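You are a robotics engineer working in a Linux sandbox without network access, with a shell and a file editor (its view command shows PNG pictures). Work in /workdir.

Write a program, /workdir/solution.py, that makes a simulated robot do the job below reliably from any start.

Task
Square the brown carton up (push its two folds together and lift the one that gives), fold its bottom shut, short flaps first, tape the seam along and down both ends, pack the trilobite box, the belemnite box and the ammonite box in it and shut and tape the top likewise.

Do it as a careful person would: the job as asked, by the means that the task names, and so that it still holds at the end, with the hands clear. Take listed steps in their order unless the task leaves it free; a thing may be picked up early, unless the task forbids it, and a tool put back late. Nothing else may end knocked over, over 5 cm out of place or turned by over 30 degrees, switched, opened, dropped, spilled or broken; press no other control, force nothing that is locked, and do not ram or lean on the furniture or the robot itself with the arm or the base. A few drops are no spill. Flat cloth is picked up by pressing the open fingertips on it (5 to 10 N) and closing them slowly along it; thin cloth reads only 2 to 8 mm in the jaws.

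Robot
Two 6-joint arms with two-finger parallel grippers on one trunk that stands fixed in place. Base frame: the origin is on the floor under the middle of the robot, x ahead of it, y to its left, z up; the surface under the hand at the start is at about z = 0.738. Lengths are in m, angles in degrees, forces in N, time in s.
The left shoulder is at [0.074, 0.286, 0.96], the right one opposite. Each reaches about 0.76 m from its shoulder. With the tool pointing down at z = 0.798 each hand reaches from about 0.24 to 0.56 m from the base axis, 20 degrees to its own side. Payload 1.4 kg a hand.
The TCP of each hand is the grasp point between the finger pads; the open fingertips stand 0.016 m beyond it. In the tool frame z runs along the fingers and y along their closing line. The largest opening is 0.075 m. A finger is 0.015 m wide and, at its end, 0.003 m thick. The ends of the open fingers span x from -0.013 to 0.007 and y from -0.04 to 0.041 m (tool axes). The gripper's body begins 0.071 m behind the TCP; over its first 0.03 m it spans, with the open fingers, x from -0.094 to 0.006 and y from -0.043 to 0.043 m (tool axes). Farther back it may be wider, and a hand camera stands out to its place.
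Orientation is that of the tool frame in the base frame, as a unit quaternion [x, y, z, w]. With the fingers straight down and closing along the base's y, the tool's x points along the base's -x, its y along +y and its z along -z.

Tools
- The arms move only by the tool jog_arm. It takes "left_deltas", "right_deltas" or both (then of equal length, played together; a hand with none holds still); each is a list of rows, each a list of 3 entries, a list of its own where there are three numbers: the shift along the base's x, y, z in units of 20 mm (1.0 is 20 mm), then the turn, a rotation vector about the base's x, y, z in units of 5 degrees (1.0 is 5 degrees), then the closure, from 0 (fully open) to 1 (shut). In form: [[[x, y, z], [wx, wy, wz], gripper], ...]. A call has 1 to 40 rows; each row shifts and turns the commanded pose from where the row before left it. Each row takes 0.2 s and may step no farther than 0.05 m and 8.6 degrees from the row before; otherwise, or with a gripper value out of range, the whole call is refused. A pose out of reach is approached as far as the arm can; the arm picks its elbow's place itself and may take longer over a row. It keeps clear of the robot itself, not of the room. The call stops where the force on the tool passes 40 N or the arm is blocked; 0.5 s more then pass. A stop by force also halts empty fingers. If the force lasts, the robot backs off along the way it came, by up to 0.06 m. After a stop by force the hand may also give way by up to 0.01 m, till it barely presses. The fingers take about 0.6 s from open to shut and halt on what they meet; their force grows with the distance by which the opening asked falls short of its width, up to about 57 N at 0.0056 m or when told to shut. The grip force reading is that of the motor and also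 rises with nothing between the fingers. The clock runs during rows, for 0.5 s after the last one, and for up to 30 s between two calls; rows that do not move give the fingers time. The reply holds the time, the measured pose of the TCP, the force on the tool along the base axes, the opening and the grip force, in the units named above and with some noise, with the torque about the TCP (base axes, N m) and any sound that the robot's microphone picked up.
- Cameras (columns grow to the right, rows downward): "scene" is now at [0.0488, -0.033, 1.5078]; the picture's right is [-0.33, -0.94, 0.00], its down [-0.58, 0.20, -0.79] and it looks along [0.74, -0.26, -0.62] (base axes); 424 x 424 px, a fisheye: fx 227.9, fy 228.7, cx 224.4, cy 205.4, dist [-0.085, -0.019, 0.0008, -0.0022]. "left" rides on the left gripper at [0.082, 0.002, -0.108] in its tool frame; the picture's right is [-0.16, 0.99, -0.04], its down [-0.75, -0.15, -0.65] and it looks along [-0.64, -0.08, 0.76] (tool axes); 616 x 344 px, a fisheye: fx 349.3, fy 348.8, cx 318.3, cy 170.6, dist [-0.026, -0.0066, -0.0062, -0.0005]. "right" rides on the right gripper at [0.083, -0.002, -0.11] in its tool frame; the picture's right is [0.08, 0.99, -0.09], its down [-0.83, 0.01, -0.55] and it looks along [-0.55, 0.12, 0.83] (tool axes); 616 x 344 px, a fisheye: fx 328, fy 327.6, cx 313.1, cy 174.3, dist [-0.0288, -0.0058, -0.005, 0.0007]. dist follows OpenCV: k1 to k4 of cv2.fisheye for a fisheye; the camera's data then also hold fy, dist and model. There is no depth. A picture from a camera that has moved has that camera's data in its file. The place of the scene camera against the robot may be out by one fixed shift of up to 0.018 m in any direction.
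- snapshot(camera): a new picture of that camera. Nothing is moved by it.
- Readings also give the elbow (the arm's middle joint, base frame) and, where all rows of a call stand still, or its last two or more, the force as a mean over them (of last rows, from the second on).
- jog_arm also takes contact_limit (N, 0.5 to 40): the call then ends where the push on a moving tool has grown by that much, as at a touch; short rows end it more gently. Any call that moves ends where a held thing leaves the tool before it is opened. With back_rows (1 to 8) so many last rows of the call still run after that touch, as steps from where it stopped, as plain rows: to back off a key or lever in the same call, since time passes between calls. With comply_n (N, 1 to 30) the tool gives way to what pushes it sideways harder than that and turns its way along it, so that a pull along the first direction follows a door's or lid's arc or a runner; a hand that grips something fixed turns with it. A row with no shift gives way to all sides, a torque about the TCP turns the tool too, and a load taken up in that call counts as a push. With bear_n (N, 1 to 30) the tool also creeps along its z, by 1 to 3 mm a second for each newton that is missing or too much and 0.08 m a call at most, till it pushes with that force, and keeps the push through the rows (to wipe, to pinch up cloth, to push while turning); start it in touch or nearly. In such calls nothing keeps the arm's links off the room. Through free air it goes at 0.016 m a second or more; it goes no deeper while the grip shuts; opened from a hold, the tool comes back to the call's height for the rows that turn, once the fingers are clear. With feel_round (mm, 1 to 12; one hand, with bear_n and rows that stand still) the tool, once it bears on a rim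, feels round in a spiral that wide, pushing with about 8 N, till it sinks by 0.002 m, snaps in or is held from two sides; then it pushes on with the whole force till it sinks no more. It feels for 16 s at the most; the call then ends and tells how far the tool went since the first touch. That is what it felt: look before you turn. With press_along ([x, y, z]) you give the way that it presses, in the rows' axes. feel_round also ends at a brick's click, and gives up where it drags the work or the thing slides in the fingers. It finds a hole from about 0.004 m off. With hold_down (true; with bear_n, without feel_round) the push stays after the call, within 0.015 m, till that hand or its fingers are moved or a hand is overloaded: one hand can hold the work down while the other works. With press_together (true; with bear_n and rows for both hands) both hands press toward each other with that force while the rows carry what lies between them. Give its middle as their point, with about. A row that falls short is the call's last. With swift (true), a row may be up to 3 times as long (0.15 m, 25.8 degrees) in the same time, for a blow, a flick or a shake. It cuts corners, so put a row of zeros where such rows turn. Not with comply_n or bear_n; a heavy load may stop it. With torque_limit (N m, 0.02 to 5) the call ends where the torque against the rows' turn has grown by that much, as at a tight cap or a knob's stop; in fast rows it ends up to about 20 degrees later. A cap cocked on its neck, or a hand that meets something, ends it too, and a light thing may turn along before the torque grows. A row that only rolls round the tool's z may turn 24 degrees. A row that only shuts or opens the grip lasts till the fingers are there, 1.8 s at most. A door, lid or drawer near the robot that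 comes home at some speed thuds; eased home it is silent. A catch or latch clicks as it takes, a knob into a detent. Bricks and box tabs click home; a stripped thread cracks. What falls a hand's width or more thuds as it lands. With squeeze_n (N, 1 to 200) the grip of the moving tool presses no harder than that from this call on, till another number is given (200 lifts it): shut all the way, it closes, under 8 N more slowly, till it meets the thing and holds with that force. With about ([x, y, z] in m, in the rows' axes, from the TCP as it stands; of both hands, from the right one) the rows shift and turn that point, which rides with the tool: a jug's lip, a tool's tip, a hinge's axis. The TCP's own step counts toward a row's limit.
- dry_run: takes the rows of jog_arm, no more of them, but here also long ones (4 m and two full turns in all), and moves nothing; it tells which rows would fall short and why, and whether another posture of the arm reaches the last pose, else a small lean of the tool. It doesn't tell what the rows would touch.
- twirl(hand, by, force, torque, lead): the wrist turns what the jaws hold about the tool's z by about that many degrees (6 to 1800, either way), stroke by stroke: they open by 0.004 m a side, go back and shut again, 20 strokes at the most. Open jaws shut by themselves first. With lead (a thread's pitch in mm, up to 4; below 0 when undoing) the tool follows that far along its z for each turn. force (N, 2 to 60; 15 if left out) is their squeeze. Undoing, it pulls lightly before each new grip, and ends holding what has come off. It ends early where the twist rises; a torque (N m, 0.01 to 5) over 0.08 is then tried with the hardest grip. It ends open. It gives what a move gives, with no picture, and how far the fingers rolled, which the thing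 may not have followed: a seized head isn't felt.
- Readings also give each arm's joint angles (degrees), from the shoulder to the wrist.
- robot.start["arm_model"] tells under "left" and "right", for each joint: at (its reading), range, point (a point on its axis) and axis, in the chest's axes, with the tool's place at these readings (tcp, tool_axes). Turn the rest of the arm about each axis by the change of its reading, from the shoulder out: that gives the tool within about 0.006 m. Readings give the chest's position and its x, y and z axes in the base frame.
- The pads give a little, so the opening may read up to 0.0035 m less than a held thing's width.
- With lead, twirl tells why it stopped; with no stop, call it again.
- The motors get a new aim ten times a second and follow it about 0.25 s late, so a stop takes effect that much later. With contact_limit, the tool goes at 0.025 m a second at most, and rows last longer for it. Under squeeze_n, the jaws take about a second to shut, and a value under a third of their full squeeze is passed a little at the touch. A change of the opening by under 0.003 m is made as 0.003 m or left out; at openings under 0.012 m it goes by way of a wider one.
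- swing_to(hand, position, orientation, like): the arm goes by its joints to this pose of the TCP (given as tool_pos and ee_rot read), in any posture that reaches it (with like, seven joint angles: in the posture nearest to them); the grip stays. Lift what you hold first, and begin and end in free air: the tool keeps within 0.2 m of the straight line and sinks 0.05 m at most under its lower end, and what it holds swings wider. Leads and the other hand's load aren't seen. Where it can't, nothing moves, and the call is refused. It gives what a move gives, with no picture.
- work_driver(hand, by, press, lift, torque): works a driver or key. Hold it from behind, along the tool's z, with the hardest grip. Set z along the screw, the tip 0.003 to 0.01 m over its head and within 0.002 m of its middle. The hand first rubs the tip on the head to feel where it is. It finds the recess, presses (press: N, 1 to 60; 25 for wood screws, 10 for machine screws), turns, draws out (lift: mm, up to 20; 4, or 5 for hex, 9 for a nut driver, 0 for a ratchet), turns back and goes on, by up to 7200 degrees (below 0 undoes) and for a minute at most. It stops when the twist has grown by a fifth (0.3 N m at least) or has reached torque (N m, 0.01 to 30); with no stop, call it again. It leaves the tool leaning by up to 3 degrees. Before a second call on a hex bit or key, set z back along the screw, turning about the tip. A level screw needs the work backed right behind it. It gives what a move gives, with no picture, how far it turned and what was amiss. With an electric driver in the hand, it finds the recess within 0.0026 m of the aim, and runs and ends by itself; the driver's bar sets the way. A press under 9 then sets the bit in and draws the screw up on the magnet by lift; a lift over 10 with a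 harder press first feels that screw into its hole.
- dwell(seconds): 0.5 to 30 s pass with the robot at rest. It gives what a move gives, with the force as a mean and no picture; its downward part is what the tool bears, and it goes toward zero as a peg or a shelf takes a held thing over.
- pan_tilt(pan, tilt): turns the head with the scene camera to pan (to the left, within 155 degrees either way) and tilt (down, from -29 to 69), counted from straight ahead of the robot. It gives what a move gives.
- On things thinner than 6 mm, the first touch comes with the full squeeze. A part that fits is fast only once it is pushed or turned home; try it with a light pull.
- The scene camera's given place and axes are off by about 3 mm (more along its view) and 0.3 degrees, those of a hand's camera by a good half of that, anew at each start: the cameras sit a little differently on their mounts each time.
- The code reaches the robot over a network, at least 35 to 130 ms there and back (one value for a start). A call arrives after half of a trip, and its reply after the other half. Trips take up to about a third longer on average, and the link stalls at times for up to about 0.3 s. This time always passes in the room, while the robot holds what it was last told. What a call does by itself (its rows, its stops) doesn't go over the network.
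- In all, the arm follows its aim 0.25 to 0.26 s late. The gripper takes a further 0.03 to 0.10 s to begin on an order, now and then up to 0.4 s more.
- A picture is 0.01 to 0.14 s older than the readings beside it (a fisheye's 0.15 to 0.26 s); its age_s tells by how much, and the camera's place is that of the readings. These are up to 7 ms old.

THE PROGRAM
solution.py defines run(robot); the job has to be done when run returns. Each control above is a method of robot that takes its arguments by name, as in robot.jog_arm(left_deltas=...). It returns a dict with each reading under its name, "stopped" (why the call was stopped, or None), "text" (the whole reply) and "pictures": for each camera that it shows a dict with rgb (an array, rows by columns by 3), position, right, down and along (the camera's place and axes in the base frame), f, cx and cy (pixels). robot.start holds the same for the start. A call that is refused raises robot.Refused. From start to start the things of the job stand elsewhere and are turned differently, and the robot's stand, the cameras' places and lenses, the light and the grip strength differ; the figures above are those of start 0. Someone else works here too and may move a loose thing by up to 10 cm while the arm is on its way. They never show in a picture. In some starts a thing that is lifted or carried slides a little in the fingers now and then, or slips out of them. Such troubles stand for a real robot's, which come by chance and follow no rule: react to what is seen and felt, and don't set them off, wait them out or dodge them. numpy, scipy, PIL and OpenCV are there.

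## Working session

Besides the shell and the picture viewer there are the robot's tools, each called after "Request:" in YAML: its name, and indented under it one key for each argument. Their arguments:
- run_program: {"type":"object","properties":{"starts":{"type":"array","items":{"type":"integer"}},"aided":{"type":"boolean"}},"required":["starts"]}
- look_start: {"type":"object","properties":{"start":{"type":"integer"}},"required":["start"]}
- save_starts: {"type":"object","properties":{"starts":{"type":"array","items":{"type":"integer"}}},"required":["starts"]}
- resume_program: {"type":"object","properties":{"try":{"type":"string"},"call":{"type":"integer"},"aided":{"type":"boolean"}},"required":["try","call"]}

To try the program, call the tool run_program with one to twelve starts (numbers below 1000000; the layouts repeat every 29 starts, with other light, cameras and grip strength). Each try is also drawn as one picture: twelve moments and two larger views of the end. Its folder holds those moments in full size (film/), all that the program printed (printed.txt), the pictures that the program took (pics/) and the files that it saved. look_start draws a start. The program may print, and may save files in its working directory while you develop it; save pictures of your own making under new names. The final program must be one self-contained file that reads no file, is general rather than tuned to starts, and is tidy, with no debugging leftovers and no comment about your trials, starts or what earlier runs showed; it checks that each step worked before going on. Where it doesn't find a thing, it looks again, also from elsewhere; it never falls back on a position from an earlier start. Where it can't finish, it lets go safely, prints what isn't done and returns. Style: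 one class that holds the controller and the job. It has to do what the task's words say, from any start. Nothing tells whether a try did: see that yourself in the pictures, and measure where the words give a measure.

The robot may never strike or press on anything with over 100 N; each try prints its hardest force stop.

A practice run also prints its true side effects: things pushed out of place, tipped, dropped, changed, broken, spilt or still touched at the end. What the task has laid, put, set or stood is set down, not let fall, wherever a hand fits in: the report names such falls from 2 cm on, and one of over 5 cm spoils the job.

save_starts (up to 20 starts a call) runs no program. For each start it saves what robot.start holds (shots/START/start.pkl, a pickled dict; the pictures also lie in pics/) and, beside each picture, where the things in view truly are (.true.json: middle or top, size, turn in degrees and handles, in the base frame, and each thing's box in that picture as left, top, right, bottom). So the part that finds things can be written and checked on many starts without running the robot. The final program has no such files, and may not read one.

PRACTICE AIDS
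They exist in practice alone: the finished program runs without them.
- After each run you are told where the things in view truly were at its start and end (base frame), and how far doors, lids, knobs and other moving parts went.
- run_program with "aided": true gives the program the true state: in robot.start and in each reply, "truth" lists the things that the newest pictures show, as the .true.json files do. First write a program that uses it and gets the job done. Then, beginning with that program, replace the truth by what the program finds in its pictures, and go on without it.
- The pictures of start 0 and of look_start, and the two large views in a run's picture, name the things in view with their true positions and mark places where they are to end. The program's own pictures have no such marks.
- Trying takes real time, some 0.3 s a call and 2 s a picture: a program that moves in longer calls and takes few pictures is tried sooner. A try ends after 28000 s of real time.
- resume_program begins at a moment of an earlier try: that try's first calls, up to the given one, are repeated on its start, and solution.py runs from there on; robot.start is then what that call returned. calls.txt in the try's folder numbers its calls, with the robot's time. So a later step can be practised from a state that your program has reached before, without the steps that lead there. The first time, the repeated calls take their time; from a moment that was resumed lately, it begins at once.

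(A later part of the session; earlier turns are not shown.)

```bash
cd /workdir && ls src dev && wc -l src/*.py && cat src/q_pack.py && cat src/d_ways.py
```

```text
dev:
all.sh
base.py
crop.py
data.py
dev2.py
dev3.py
ed.py
exp038.py
fake.py
ident.py
kin.py
last.sh
lay.py
lg
mk.sh
mk2.sh
mont.py
plan.py
py
re
show.py
st.py
t_hub.py
t_stock.py
viz.py
vt.py

src:
a_head.py
b_shapes.py
c_sight.py
d_ways.py
m_motion.py
n_look.py
o_carton.py
p_tape.py
q_pack.py
  146 src/a_head.py
  130 src/b_shapes.py
  177 src/c_sight.py
   37 src/d_ways.py
  247 src/m_motion.py
  235 src/n_look.py
  263 src/o_carton.py
  280 src/p_tape.py
  138 src/q_pack.py
 1653 total

    # ------------------------------------------------------------------ the boxes

    def hold_ease(self, hand, lids, opening, tilt=np.eye(3), **instead):
        """The ease of every hold on a box at each of these places."""
        turns = (tilt @ rot("z", lids[:, 3]))[:, None]
        tips = lids[:, None, :3] + (turns @ HOLD_TIPS[..., None])[..., 0]
        touch = ("table", "board", "carton", *self.boxes)
        ease = np.minimum(self.ease(hand, tips, turns @ HOLD_AXES, touch=touch, opening=opening, **instead),
                          self.margin(hand, tips + 0.07 * Z, turns @ HOLD_AXES, TIP) / 15)
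        return np.minimum(ease, 0.3 + ease / 4) - np.abs(HOLDS[:, 0]) / 70 - np.abs(HOLDS[:, 3]) * 3

    def slot(self, name):
        """A box's place in the carton, and its tilt as it goes in."""
        x, y, tilt = SLOTS[name]
        axes = frame(self.carton)[1]
        return np.r_[at(self.carton, x, y, 2 * CARD + BOX_HEIGHT + abs(tilt) / 2800), self.carton[3] + 90], axes @ rot("y", tilt) @ axes.T

    def plan_box(self, name):
        """The hand and hold for a box, its place as that hand takes it, and a place on the table if it can't go straight in."""
        lids, (slot, tilt) = self.boxes[name] + grid([0], [0], [0], [0, 180]), self.slot(name)
        takes = {hand: self.hold_ease(hand, lids, 0.056, **{name: []}) for hand in SIDE}
        puts = {hand: np.minimum(self.hold_ease(hand, slot[None], 0.05, tilt, **{name: []})[0] + 0.2,
                                 self.hold_ease(hand, slot[None] + [0, 0, 0.11, 0], 0.05, tilt, carton=[])[0]) - 9 * (HOLDS[:, 0] != 0)
                for hand in SIDE}
        options = []
        for hand in SIDE:
            ease = np.minimum(takes[hand], puts[hand])
            half_turn, hold = np.unravel_index(ease.argmax(), ease.shape)
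            options.append((ease.max() + 0.15, hand, hold, lids[half_turn], None))
        if max(option[0] for option in options) < 0.3:
            places = self.places(0.035, [0], self.carton, 0.4)
            things, felt = self.room(places, 0.01 * Z[None], name)
            places = places[(things > 0.08) & (felt > 0.05) & (places[:, 0] < 0.56)]
            places = places[np.argsort(np.linalg.norm(places[:, :2] - lids[0, :2] / 2 - [0.17, -0.08], axis=1))[:30]]
            places = (places[:, None] + grid([0], [0], [BOX_HEIGHT], range(0, 360, 30))).reshape(-1, 4)
            there = {hand: self.hold_ease(hand, places, 0.062, **{name: []}) for hand in SIDE}
            onward = np.max([np.minimum(there[hand], puts[hand]).max(1) for hand in SIDE], 0).reshape(-1, 2, 6).max(1)
            for hand in SIDE:
                ease = np.minimum(takes[hand][0], there[hand]), np.tile(onward, 2).reshape(-1, 1)
                ease = np.minimum(*ease) + sum(ease) / 20
                where, hold = np.unravel_index(ease.argmax(), ease.shape)
                options.append((ease.max(), hand, hold, lids[0], places[where]))
        return max(options, key=lambda option: option[0])

    def box_pose(self, lid, hold, above=0.0, tilt=np.eye(3)):
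        turn = tilt @ rot("z", lid[3])
        return lid[:3] + turn @ HOLD_TIPS[hold] + above * Z, turn @ HOLD_AXES[hold]

    def find_box(self, name):
        """Look for a box from the head, with the arms out of the way."""
        for out in (45, 80):
            self.rest(*SIDE, out=out)
            view = self.look()
            found = self.spot_boxes(view, np.array([0.45, -0.1, self.table + BOX_HEIGHT]), 0.55, 0.0015)
            for other in set(found) & set(self.boxes):
                lid = found[other][0]
                if box_distance(lid[:3] - 0.03 * Z, self.obstacles["board"][0]) < 0:
                    lid[:3] = ground(view, project(view, lid[:3]), lid[2] + BOARD_HEIGHT)
                self.set_box(other, lid)
            if name in found:
                return
        raise Trouble(f"the {name} box isn't to be seen")

    def take_box(self, name, hand, hold, lid):
        """Look at a box from close by and pick it up; False if that didn't work."""
        self.closure[hand] = 0.0
        self.travel({hand: self.box_pose(lid, hold, 0.07)}, pause=2)
        seen = self.spot_boxes(self.look(hand), lid[:3], 0.08, 0.0007).get(name)
        if seen is None:
            self.find_box(name)
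            return False
        place = np.r_[seen[0][:3], lid[3] + wrap(seen[0][3] - lid[3], 180)]
        self.set_box(name, place)
        if apart(place - lid) > 0.02:
            return False
        self.closure[hand] = 1 - 0.066 / OPENING
        self.move(hand, self.box_pose(place, hold, 0.03))
        self.settle(hand, tries=2)
        self.move(hand, self.box_pose(place, hold), step=0.01)
        balls = np.c_[at(place, grid([-0.024, 0.024], [-0.009, 0.009], [-0.018])), [0.018] * 4]
        if not self.pick_up(hand, name, (0.04, 0.058), BOX_WEIGHT, balls[:, :3].mean(0), balls, 25):
            return False
        self.nudge(hand, 0.05 * Z, step=0.015)
        return True

    def pack(self, name):
        """Set a box down in the carton, by way of the table if no hand can take it as it has to go in."""
        self.shove(self.spot, 0.035)
        for _ in range(8):
            _, hand, hold, lid, relay = self.plan_box(name)
            self.rest(MATE[hand])
            if not self.take_box(name, hand, hold, lid):
                continue
            if relay is not None:
                self.travel({hand: self.box_pose(relay, hold, 0.04)})
                self.move(hand, self.box_pose(relay, hold), step=0.01)
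                self.let_go(hand, 0.07)
                self.nudge(hand, 0.06 * Z)
                self.set_box(name, relay)
                continue
            self.track()
            slot, tilt = self.slot(name)
            inward = frame(self.carton)[1] @ [-0.6 * SLOTS[name][0], -0.1 * SLOTS[name][1], 0]
            p, axes = self.box_pose(slot, hold, 0, tilt)
            self.travel({hand: (p + inward + 0.18 * Z, axes)})
            self.settle(hand, within=0.003, tries=2)
            self.move(hand, (p + inward / 2 + 0.1 * Z, axes), (p + 0.045 * Z, axes), step=0.02)
            self.peek(hand)
            self.move(hand, (p, axes, -Z), step=0.008)
            self.let_go(hand, self.width(hand) + 0.008)
            self.move(hand, (p + 0.03 * tilt @ Z, axes), (p + inward / 2 + 0.1 * Z, axes), (p + inward + 0.16 * Z, axes), step=0.02)
            self.peek(hand)
            del self.boxes[name]
            return
        raise Trouble(f"the {name} box can't be packed")

    def peek(self, camera="scene"):
        pass

    def note(self, *what):
        pass

    # ------------------------------------------------------------------ the job

    def steps(self):
        return [("finding the things", self.survey),
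                ("choosing a spot", lambda: setattr(self, "spot", self.choose_spot())),
                ("squaring the carton up", self.square_up),
                ("turning its bottom up", self.stand_up),
                ("folding the bottom", self.fold_flaps),
                ("taping the bottom", self.tape),
                ("tipping the carton over", self.lay_down),
                ("standing it upright", self.stand_up),
                *[(f"packing the {name} box", lambda name=name: self.pack(name)) for name in SPECIMENS],
                ("folding the top", self.fold_flaps),
                ("taping the top", self.tape),
                ("putting the tape gun back", self.return_gun)]
# Ways to hold and to press. The best place for the work, which both hands reach well (x, y, heading):
IDEAL = np.array([0.44, -0.12, 0, 5])
# From this difference in tint on, the seam counts as taped.
TAPED = 0.14
# Where two fingertips squeeze the carton, flat or by the height of its rim: half its size along x and y, height, force.
HUGS = {"flat": (0.095, 0.14, 0.011, 4), UPENDED: (SHORT / 2 + CARD, LONG / 2 + CARD, 0.11, 3.5),
        UPRIGHT: (SHORT / 2 + CARD, LONG / 2 + CARD, 0.07, 6)}
# A squeezing hand's twist, pitch, lean and roll, and the share of the carton's turn that it leaves out.
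SQUEEZES = np.vstack([grid(range(-45, 46, 15), [0], (27, 38, 50, 62), range(0, 360, 45), (0, 0.5)),
                      grid(range(-30, 31, 30), (-45, -25, 25), (27, 42), range(0, 360, 90), (0, 0.5))])
# The tool's axes and its TCP in the gun's frame.
GRIPS = {"carrying": (rot("y", -12) @ DOWN, np.array([-0.062, -0.0175, -0.005])),
         "taping": (rot("y", -5) @ DOWN @ rot("z", 180), np.array([-0.045, -0.0175, -0.005]))}
# The flanks of the shut fingers that press on a flap's edge (normal and point), and the fingertips' corner.
FLANKS = [(np.array([-0.777, 0, 0.629]), np.array([-0.025, 0, 0.001]))] + [
    (np.array([0, 0.94 * k, 0.34]), np.array([-0.01, 0.009 * k, -0.003])) for k in (1, -1)]
CORNER = np.array([-0.012, 0, 0.016])
# Holds on a box (tilt, lean, half turn, offset along it), as the tool's axes and its fingertips' place in the box's frame.
HOLDS = grid((-24, -12, 0, 12, 24), (-48, -36, -28, -22, -11, 0, 11, 22, 28, 36, 48), (0, 180), (-0.012, 0, 0.012))
HOLD_AXES = rot("x", HOLDS[:, 0]) @ rot("y", HOLDS[:, 1]) @ rot("z", HOLDS[:, 2]) @ DOWN
HOLD_TIPS = HOLDS[:, 3:] * X - 0.019 * Z
# The boxes' places in the carton, and the hand's sideways tilt at each.
SLOTS = {"trilobite": (0, -0.052, 0), "belemnite": (0.032, 0.05, -14), "ammonite": (-0.03, 0.05, 14)}


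def squeeze_axes(side, twist, pitch, lean, roll=0):
    return rot("z", twist) @ rot("y", pitch) @ rot("x", side * lean) @ rot("z", roll) @ DOWN


def least(places, cost):
    return places[np.argmin(cost)]


def lack(value, wanted):
    return np.maximum(wanted - value, 0)
```

```bash
cd /workdir && cat src/a_head.py src/b_shapes.py
```

```text
from collections import namedtuple

import cv2
import numpy as np
from scipy.optimize import least_squares

# The arms: lengths in m, angles in degrees, torques in N m.
SIDE = {"left": -1.0, "right": 1.0}
MATE = {"left": "right", "right": "left"}
UPPER_ARM, FOREARM, WRIST = 0.264, np.array([0.245, 0.0, 0.06]), 0.074
HAND = np.array([0.044, 0.0, 0.1663])
JOINT_LOW = np.array([-120, -40, 28, -85, 8, -116.0])
JOINT_HIGH = np.array([120, 112, 170, 85, 172, 116.0])
COMPLIANCE = np.array([0.72, 0.72, 0.72, 5.7, 5.7, 5.7])
FLEX = np.array([0.0, 0.06, 0.15, 0.45, 0.9, 0.9])
FRICTION = np.array([0.45, 1.1, 0.75, 0.75, 0.8, 0.6])
TIP = np.array([-0.003, 0.0, 0.016])
TCP = np.zeros(3)
CAMERA = np.array([0.082, 0.0, -0.109])
OPENING = 0.075
X, Y, Z = np.eye(3)


def rot(axis, degrees):
    """Rotation matrix (or an array of them) about a coordinate axis."""
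    c, s = np.cos(np.radians(degrees)), np.sin(np.radians(degrees))
    i = "xyz".index(axis)
    j, k = (i + 1) % 3, (i + 2) % 3
    m = np.zeros(np.shape(degrees) + (3, 3))
    m[..., i, i], m[..., j, j], m[..., k, k], m[..., j, k], m[..., k, j] = 1, c, c, -s, s
    return m


DOWN = rot("y", 180)


def turn_by(vector):
    return cv2.Rodrigues(np.radians(np.asarray(vector, float)))[0]


def turn_of(matrix):
    return np.degrees(cv2.Rodrigues(matrix)[0].ravel())


def from_quaternion(q):
    length = np.linalg.norm(q[:3]) + 1e-12
    return turn_by(np.asarray(q[:3]) / length * np.degrees(2 * np.arctan2(length, q[3])))


def unit(v):
    return np.asarray(v, float) / np.linalg.norm(v, axis=-1, keepdims=True)


def wrap(degrees, period=360):
    return (degrees + period / 2) % period - period / 2


def heading(v):
    return np.degrees(np.arctan2(v[1], v[0]))


def shoulder(hand):
    return np.array([0.06, -0.3 * SIDE[hand], 0.96])


def inverse(hand, p, axes):
    """Joint angles for tool poses."""
    side, fore = SIDE[hand], np.linalg.norm(FOREARM)
    w = p - axes @ HAND - shoulder(hand)
    yaw = np.degrees(np.arctan2(w[..., 1], w[..., 0]))
    m = rot("z", -yaw) @ axes @ rot("y", -90)
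    pitch = np.arctan2(-m[..., 2, 0], m[..., 0, 0])
    r = np.hypot(w[..., 0], w[..., 1]) - 0.02 - WRIST * np.cos(pitch)
    z = w[..., 2] + WRIST * np.sin(pitch)
    cosine = (r * r + z * z - UPPER_ARM ** 2 - fore ** 2) / (2 * UPPER_ARM * fore)
    bend = np.arccos(np.clip(cosine, -1, 1)) - np.maximum(cosine - 1, 0)
    lift = np.degrees(np.arctan2(r, z) - np.arctan2(fore * np.sin(bend), UPPER_ARM + fore * np.cos(bend)))
    elbow = np.degrees(bend + np.arctan2(FOREARM[2], FOREARM[0]))
    return np.stack([side * yaw, lift, elbow, np.degrees(pitch) - lift - elbow + 90,
                     90 - side * np.degrees(np.arcsin(np.clip(m[..., 1, 0], -1, 1))),
                     side * np.degrees(np.arctan2(-m[..., 1, 2], m[..., 1, 1]))], -1)


def forward(hand, q):
    """Tool position and axes, with a point on each joint and its axis."""
    side = SIDE[hand]
    plane = rot("z", side * q[0])
    wrist = plane @ rot("y", q[1] + q[2] + q[3] - 90)
    axes = wrist @ rot("z", -side * (q[4] - 90)) @ rot("x", side * q[5]) @ rot("y", 90)
    points = np.cumsum([shoulder(hand), 0.02 * plane[:, 0], plane @ rot("y", q[1]) @ Z * UPPER_ARM,
                        plane @ rot("y", q[1] + q[2] - 90) @ FOREARM, WRIST * wrist[:, 0], TCP], 0)
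    hinges = np.array([side * Z, plane[:, 1], plane[:, 1], plane[:, 1], -side * wrist[:, 2], side * axes[:, 2]])
    return points[-1] + axes @ HAND, axes, points, hinges


def joint_margin(q):
    return np.minimum(q - JOINT_LOW, JOINT_HIGH - q).min(-1)


# Balls (x, y, z, radius in mm, tool axes) that fill a finger and the rest of a hand.
FINGER_BALLS = np.array([[-9, 1, 12, 3], [3, 1, 12, 3], [-22, 3, -5, 6], [1, 3, -5, 6], [-38, 7, -25, 10],
                         [-20, 7, -25, 10], [-2, 7, -25, 10], [-52, 11, -43, 13], [-28, 11, -43, 13],
                         [-4, 11, -43, 13], [-83, 12, -56, 12]]) / 1000
HAND_BALLS = np.array([[x, y, -76, 15] for x in (-81, -44, -7) for y in (-31, 0, 31)]
                      + [[-44, 0, z, 31] for z in (-110, -140, -170)]
                      + [[10, 0, -120, 12], [45, 0, -120, 12], [85, -8, -120, 21], [85, 8, -120, 21]]) / 1000
STAND = (np.array([0.0, 0.0, 0.828]), np.eye(3), np.array([0.175, 0.46, 0.028]))
POST = (np.array([0.0, 0.0, 1.2]), np.eye(3), np.array([0.105, 0.1, 0.36]))


def arm_balls(hand, p, axes, opening=0.0, cargo=()):
    """Centres and radii of balls that fill the hand and the forearm in these poses; the fingertips come first."""
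    q = inverse(hand, p, axes)
    finger = FINGER_BALLS + [0, opening / 2, 0, 0]
    balls = np.vstack([np.stack([finger, finger * [1, -1, 1, 1]], 1).reshape(-1, 4), HAND_BALLS, *cargo])
    plane = rot("z", SIDE[hand] * q[..., 0])
    link = plane @ rot("y", q[..., 1:4].sum(-1) - 90)
    knuckle = p - axes @ HAND
    wrist = knuckle - WRIST * link[..., 0]
    elbow = shoulder(hand) + 0.02 * plane[..., 0] + (plane @ rot("y", q[..., 1]))[..., 2] * UPPER_ARM
    arm = np.stack([knuckle + 0.06 * link[..., 2]] + [wrist + (elbow - wrist) * k for k in (0, 0.25, 0.5, 0.75, 1)], -2)
    return (np.concatenate([p[..., None, :] + balls[:, :3] @ np.swapaxes(axes, -1, -2), arm], -2),
            np.r_[balls[:, 3], [0.04] * 6])


def box_distance(points, box):
    centre, axes, half = box
    d = np.abs((points - centre) @ axes) - half
    return np.linalg.norm(np.maximum(d, 0), axis=-1) + np.minimum(d.max(-1), 0)


def grid(*ranges):
    return np.stack(np.meshgrid(*ranges, indexing="ij"), -1).reshape(-1, len(ranges))


# Ways through the air: the level, against the higher end, to which both ends are first lifted; the bow upward and backward.
BOWS = [(-1, 0, 0), (-1, 0.03, 0), (-1, 0.06, 0), (-0.03, 0.03, 0), (-1, 0.1, 0), (-1, 0.06, 0.05), (0, 0.06, 0), (-1, 0.15, 0),
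        (0.04, 0.04, 0), (-1, 0.15, 0.06), (0.04, 0.06, 0.06), (-1, 0.22, 0), (0.1, 0.04, 0), (-1, 0.22, 0.1), (0.16, 0.04, 0.04)]
# Small turns with their sizes, and a spread of the tool's orientations, from straight down to level.
TILTS, TILTED = map(np.array, zip(*[(turn_by(spin), np.linalg.norm(spin)) for spin in grid(*[range(-14, 15, 7)] * 3)]))
NUDGES = np.array([turn_by(spin) for spin in grid(*[(-1.5, 0, 1.5)] * 3)])
STANCES = np.array([rot("z", way) @ rot("y", lean) @ rot("z", roll - way) @ DOWN for lean in range(0, 91, 8)
                    for way in np.arange(0, 360, 360 / int(1 + 40 * np.sin(np.radians(lean))))
                    for roll in range(0, 360, 15)])


# The things. The carton's x runs along its short walls and its y along its long walls, from the middle of its foot.
LONG, SHORT, WALL, FLAP, CARD = 0.2, 0.14, 0.091, 0.07, 0.0035
TUBE = WALL / 2 + FLAP + 0.001
UPENDED, UPRIGHT = WALL + FLAP + 0.001, WALL + CARD
FLAT = [(0.005 * Z, np.eye(3), np.array([TUBE - 0.001, (LONG + SHORT) / 2 - 0.002, 0.005]))]
FACES = {"left": Y, "right": -Y, "near": -X, "far": X}
CORNERS = np.array([[i, j, k] for i in (-1, 1) for j in (-1, 1) for k in (-1, 1)])
# The gun's x runs from its handle to its roller; z points up from its middle as it lies.
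GUN_HEIGHT, GUN_WEIGHT = 0.029, 4.5
HANDLE, ROLL, ROLLER = np.array([[-0.092, -0.0175, 0], [0.034, 0.0075, 0], [0.141, -0.05, 0]])
GUN = [(HANDLE, np.eye(3), np.array([0.062, 0.011, 0.016])), (ROLLER, np.eye(3), np.array([0.011, 0.011, 0.027]))] + [
    (ROLL, rot("z", turn), np.array([0.052, 0.0215, 0.025])) for turn in (0, 45, 90, 135)]
RED_PARTS = [(HANDLE, np.eye(3), np.array([0.062, 0.01, 0.016]))] + [
    (ROLL + 0.026 * Z, rot("z", turn), np.array([0.0365, 0.0098, 0.0002])) for turn in range(0, 180, 30)]
GUN_BALLS = np.array([[x, -0.0175, 0, 0.017] for x in (-0.138, -0.11, -0.08, -0.05)]
                     + [[0.034 + x, 0.0075 + y, 0, 0.028] for x in (-0.024, 0.024) for y in (-0.024, 0.024)]
                     + [[0.14, y, z, 0.014] for y in (-0.05, -0.025) for z in (-0.014, 0.014)])
LEAFLET = [(np.array([0.1, 0, 0.095]), rot("y", 18), np.array([0.065, 0.21, 0.15]))]
BOARD = [(0.007 * Z, np.eye(3), np.array([0.062, 0.14, 0.007]))]
TABLE = [(np.array([0.65, -0.2, -0.05]), np.eye(3), np.array([0.5, 1, 0.05]))]
# A box's place is the middle of its lid.
BOX_HEIGHT, BOARD_HEIGHT, BOX_WEIGHT = 0.036, 0.008, 1.1
BOX = [(-BOX_HEIGHT / 2 * Z, np.eye(3), np.array([0.04, 0.025, BOX_HEIGHT / 2]))]
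SPECIMENS = {"trilobite": [-0.12, -0.02, 0.14], "belemnite": [-0.055, 0.1, -0.045], "ammonite": [0.26, -0.12, -0.14]}


def frame(place):
    """Origin and axes that belong to a place (x, y, z, heading)."""
    return np.array(place[:3], float), rot("z", place[3])


def at(place, *point):
    origin, axes = frame(place)
    return origin + np.squeeze(np.array(point, float)) @ axes.T


def at_all(places, points):
    return places[:, None, :3] + points @ rot("z", -places[:, 3])


def placed(place, boxes):
    origin, axes = frame(place)
    return [(origin + axes @ centre, axes @ own, half) for centre, own, half in boxes]


def slab(start, end, across, half_width, half_thickness=0.002):
    along = unit(end - start)
    return ((start + end) / 2, np.stack([across, along, np.cross(across, along)], 1),
            np.array([half_width, np.linalg.norm(end - start) / 2, half_thickness]))


def folds(angle):
    """The folds of the lying carton, opened so far: lower left, lower right, upper right, upper left."""
    lower = np.array([[0, LONG / 2, CARD], [0, -LONG / 2, CARD]])
    return np.vstack([lower, lower[::-1] + SHORT * rot("x", -angle) @ -Y])


def lying_carton(angle, height):
    """Its four sides, with the open end toward the robot; the rim would stand at this height."""
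    corners = folds(angle) + (height - UPENDED) / 2 * X
    return [slab(corners[i - 1], corners[i], X, (height + FLAP) / 2, CARD) for i in range(4)]


def wall(face, skew):
    """The middle of a wall's foot and its outward normal, where the short walls are so far from square."""
    normal, turn = FACES[face], rot("z", skew)
    return (turn @ normal * SHORT / 2, normal) if normal[0] else (normal * LONG / 2, turn @ normal)


def flap_point(height, skew, face, angle, radius, out):
    """A point of an upper flap, bent in so far, of the standing carton with its rim at this height."""
    (foot, normal), c, s = wall(face, skew), np.cos(np.radians(angle)), np.sin(np.radians(angle))
    return foot + (height - CARD * abs(FACES[face][1])) * Z + radius * (c * Z - s * normal) + out * (c * normal + s * Z)


def standing_carton(height, flaps, skew):
    """Its four flaps, then its four walls, then its floor if it is upright."""
    tops, walls = [], []
    for face, angle in zip(FACES, flaps):
        across, half = np.cross(Z, wall(face, skew)[1]), (LONG if FACES[face][0] else SHORT) / 2
        tops.append(slab(*(flap_point(height, skew, face, angle, r, CARD / 2) for r in (0, FLAP)), across, half - 0.004))
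        hinge = flap_point(height, skew, face, 0, 0, CARD / 2)
        walls.append(slab(hinge * [1, 1, 0], hinge, across, half))
    return tops + walls + [(CARD * Z, np.eye(3), np.array([SHORT / 2, LONG / 2, CARD]))] * (height == UPRIGHT)


# Flat, lying or standing; the height of the upper rim when it stands; the angles of the upper flaps; how far from square.
Form = namedtuple("Form", "posture rim flaps skew")


def carton_shape(form):
    if form.posture == "standing":
        return standing_carton(form.rim, form.flaps, form.skew)
    return FLAT if form.posture == "flat" else lying_carton(90 + form.skew, form.rim)


def flat_outline():
    """Points on the outline of the flat carton's upper face, from its middle, and the outward normal at each."""
    middle, end = LONG / 2 - SHORT, -LONG / 2 - SHORT
    edges = [([-0.036, LONG / 2], [0.036, LONG / 2], Y), ([-0.039, end], [0.039, end], -Y)]
    for k in (-1, 1):
        edges += [([0.055 * k, LONG / 2 - CARD], [0.105 * k, LONG / 2 - CARD], Y),
                  ([0.055 * k, end + CARD], [0.108 * k, end + CARD], -Y),
                  ([(TUBE - CARD) * k, LONG / 2 - 0.012], [(TUBE - CARD) * k, middle + 0.012], k * X),
                  ([0.055 * k, middle + CARD], [0.105 * k, middle + CARD], -Y),
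                  ([0.055 * k, middle - CARD], [0.105 * k, middle - CARD], Y),
                  ([TUBE * k, middle - 0.012], [TUBE * k, end + 0.012], k * X)]
    runs = [np.linspace(a, b, int(np.hypot(*np.subtract(a, b)) / 0.012) + 1) for a, b, _ in edges]
    points = np.vstack(runs)
    return (np.c_[points, np.interp(points[:, 1], [middle, LONG / 2], [2 * CARD + 0.005, 2 * CARD])] + SHORT / 2 * Y,
            np.vstack([[edge[2]] * len(run) for edge, run in zip(edges, runs)]))


def ring(centre, radius, count=10):
    return centre + radius * rot("z", np.arange(count) * 360 / count)[:, :, 0]


def border(half_x, half_y, z=0.0, count=5):
    steps = np.linspace(-0.85, 0.85, count)
    return np.vstack([grid(steps * half_x, [-half_y, half_y], [z]), grid([-half_x, half_x], steps * half_y, [z])])


def apart(change):
    """About how far a thing's corners move with this change of its place."""
    return np.linalg.norm(np.r_[change[:2], change[3] / 700])


CELL = 0.005
MAP = grid(np.arange(170) * CELL + 0.05, np.arange(320) * CELL - 1.05, [0]).reshape(170, 320, 3)
```

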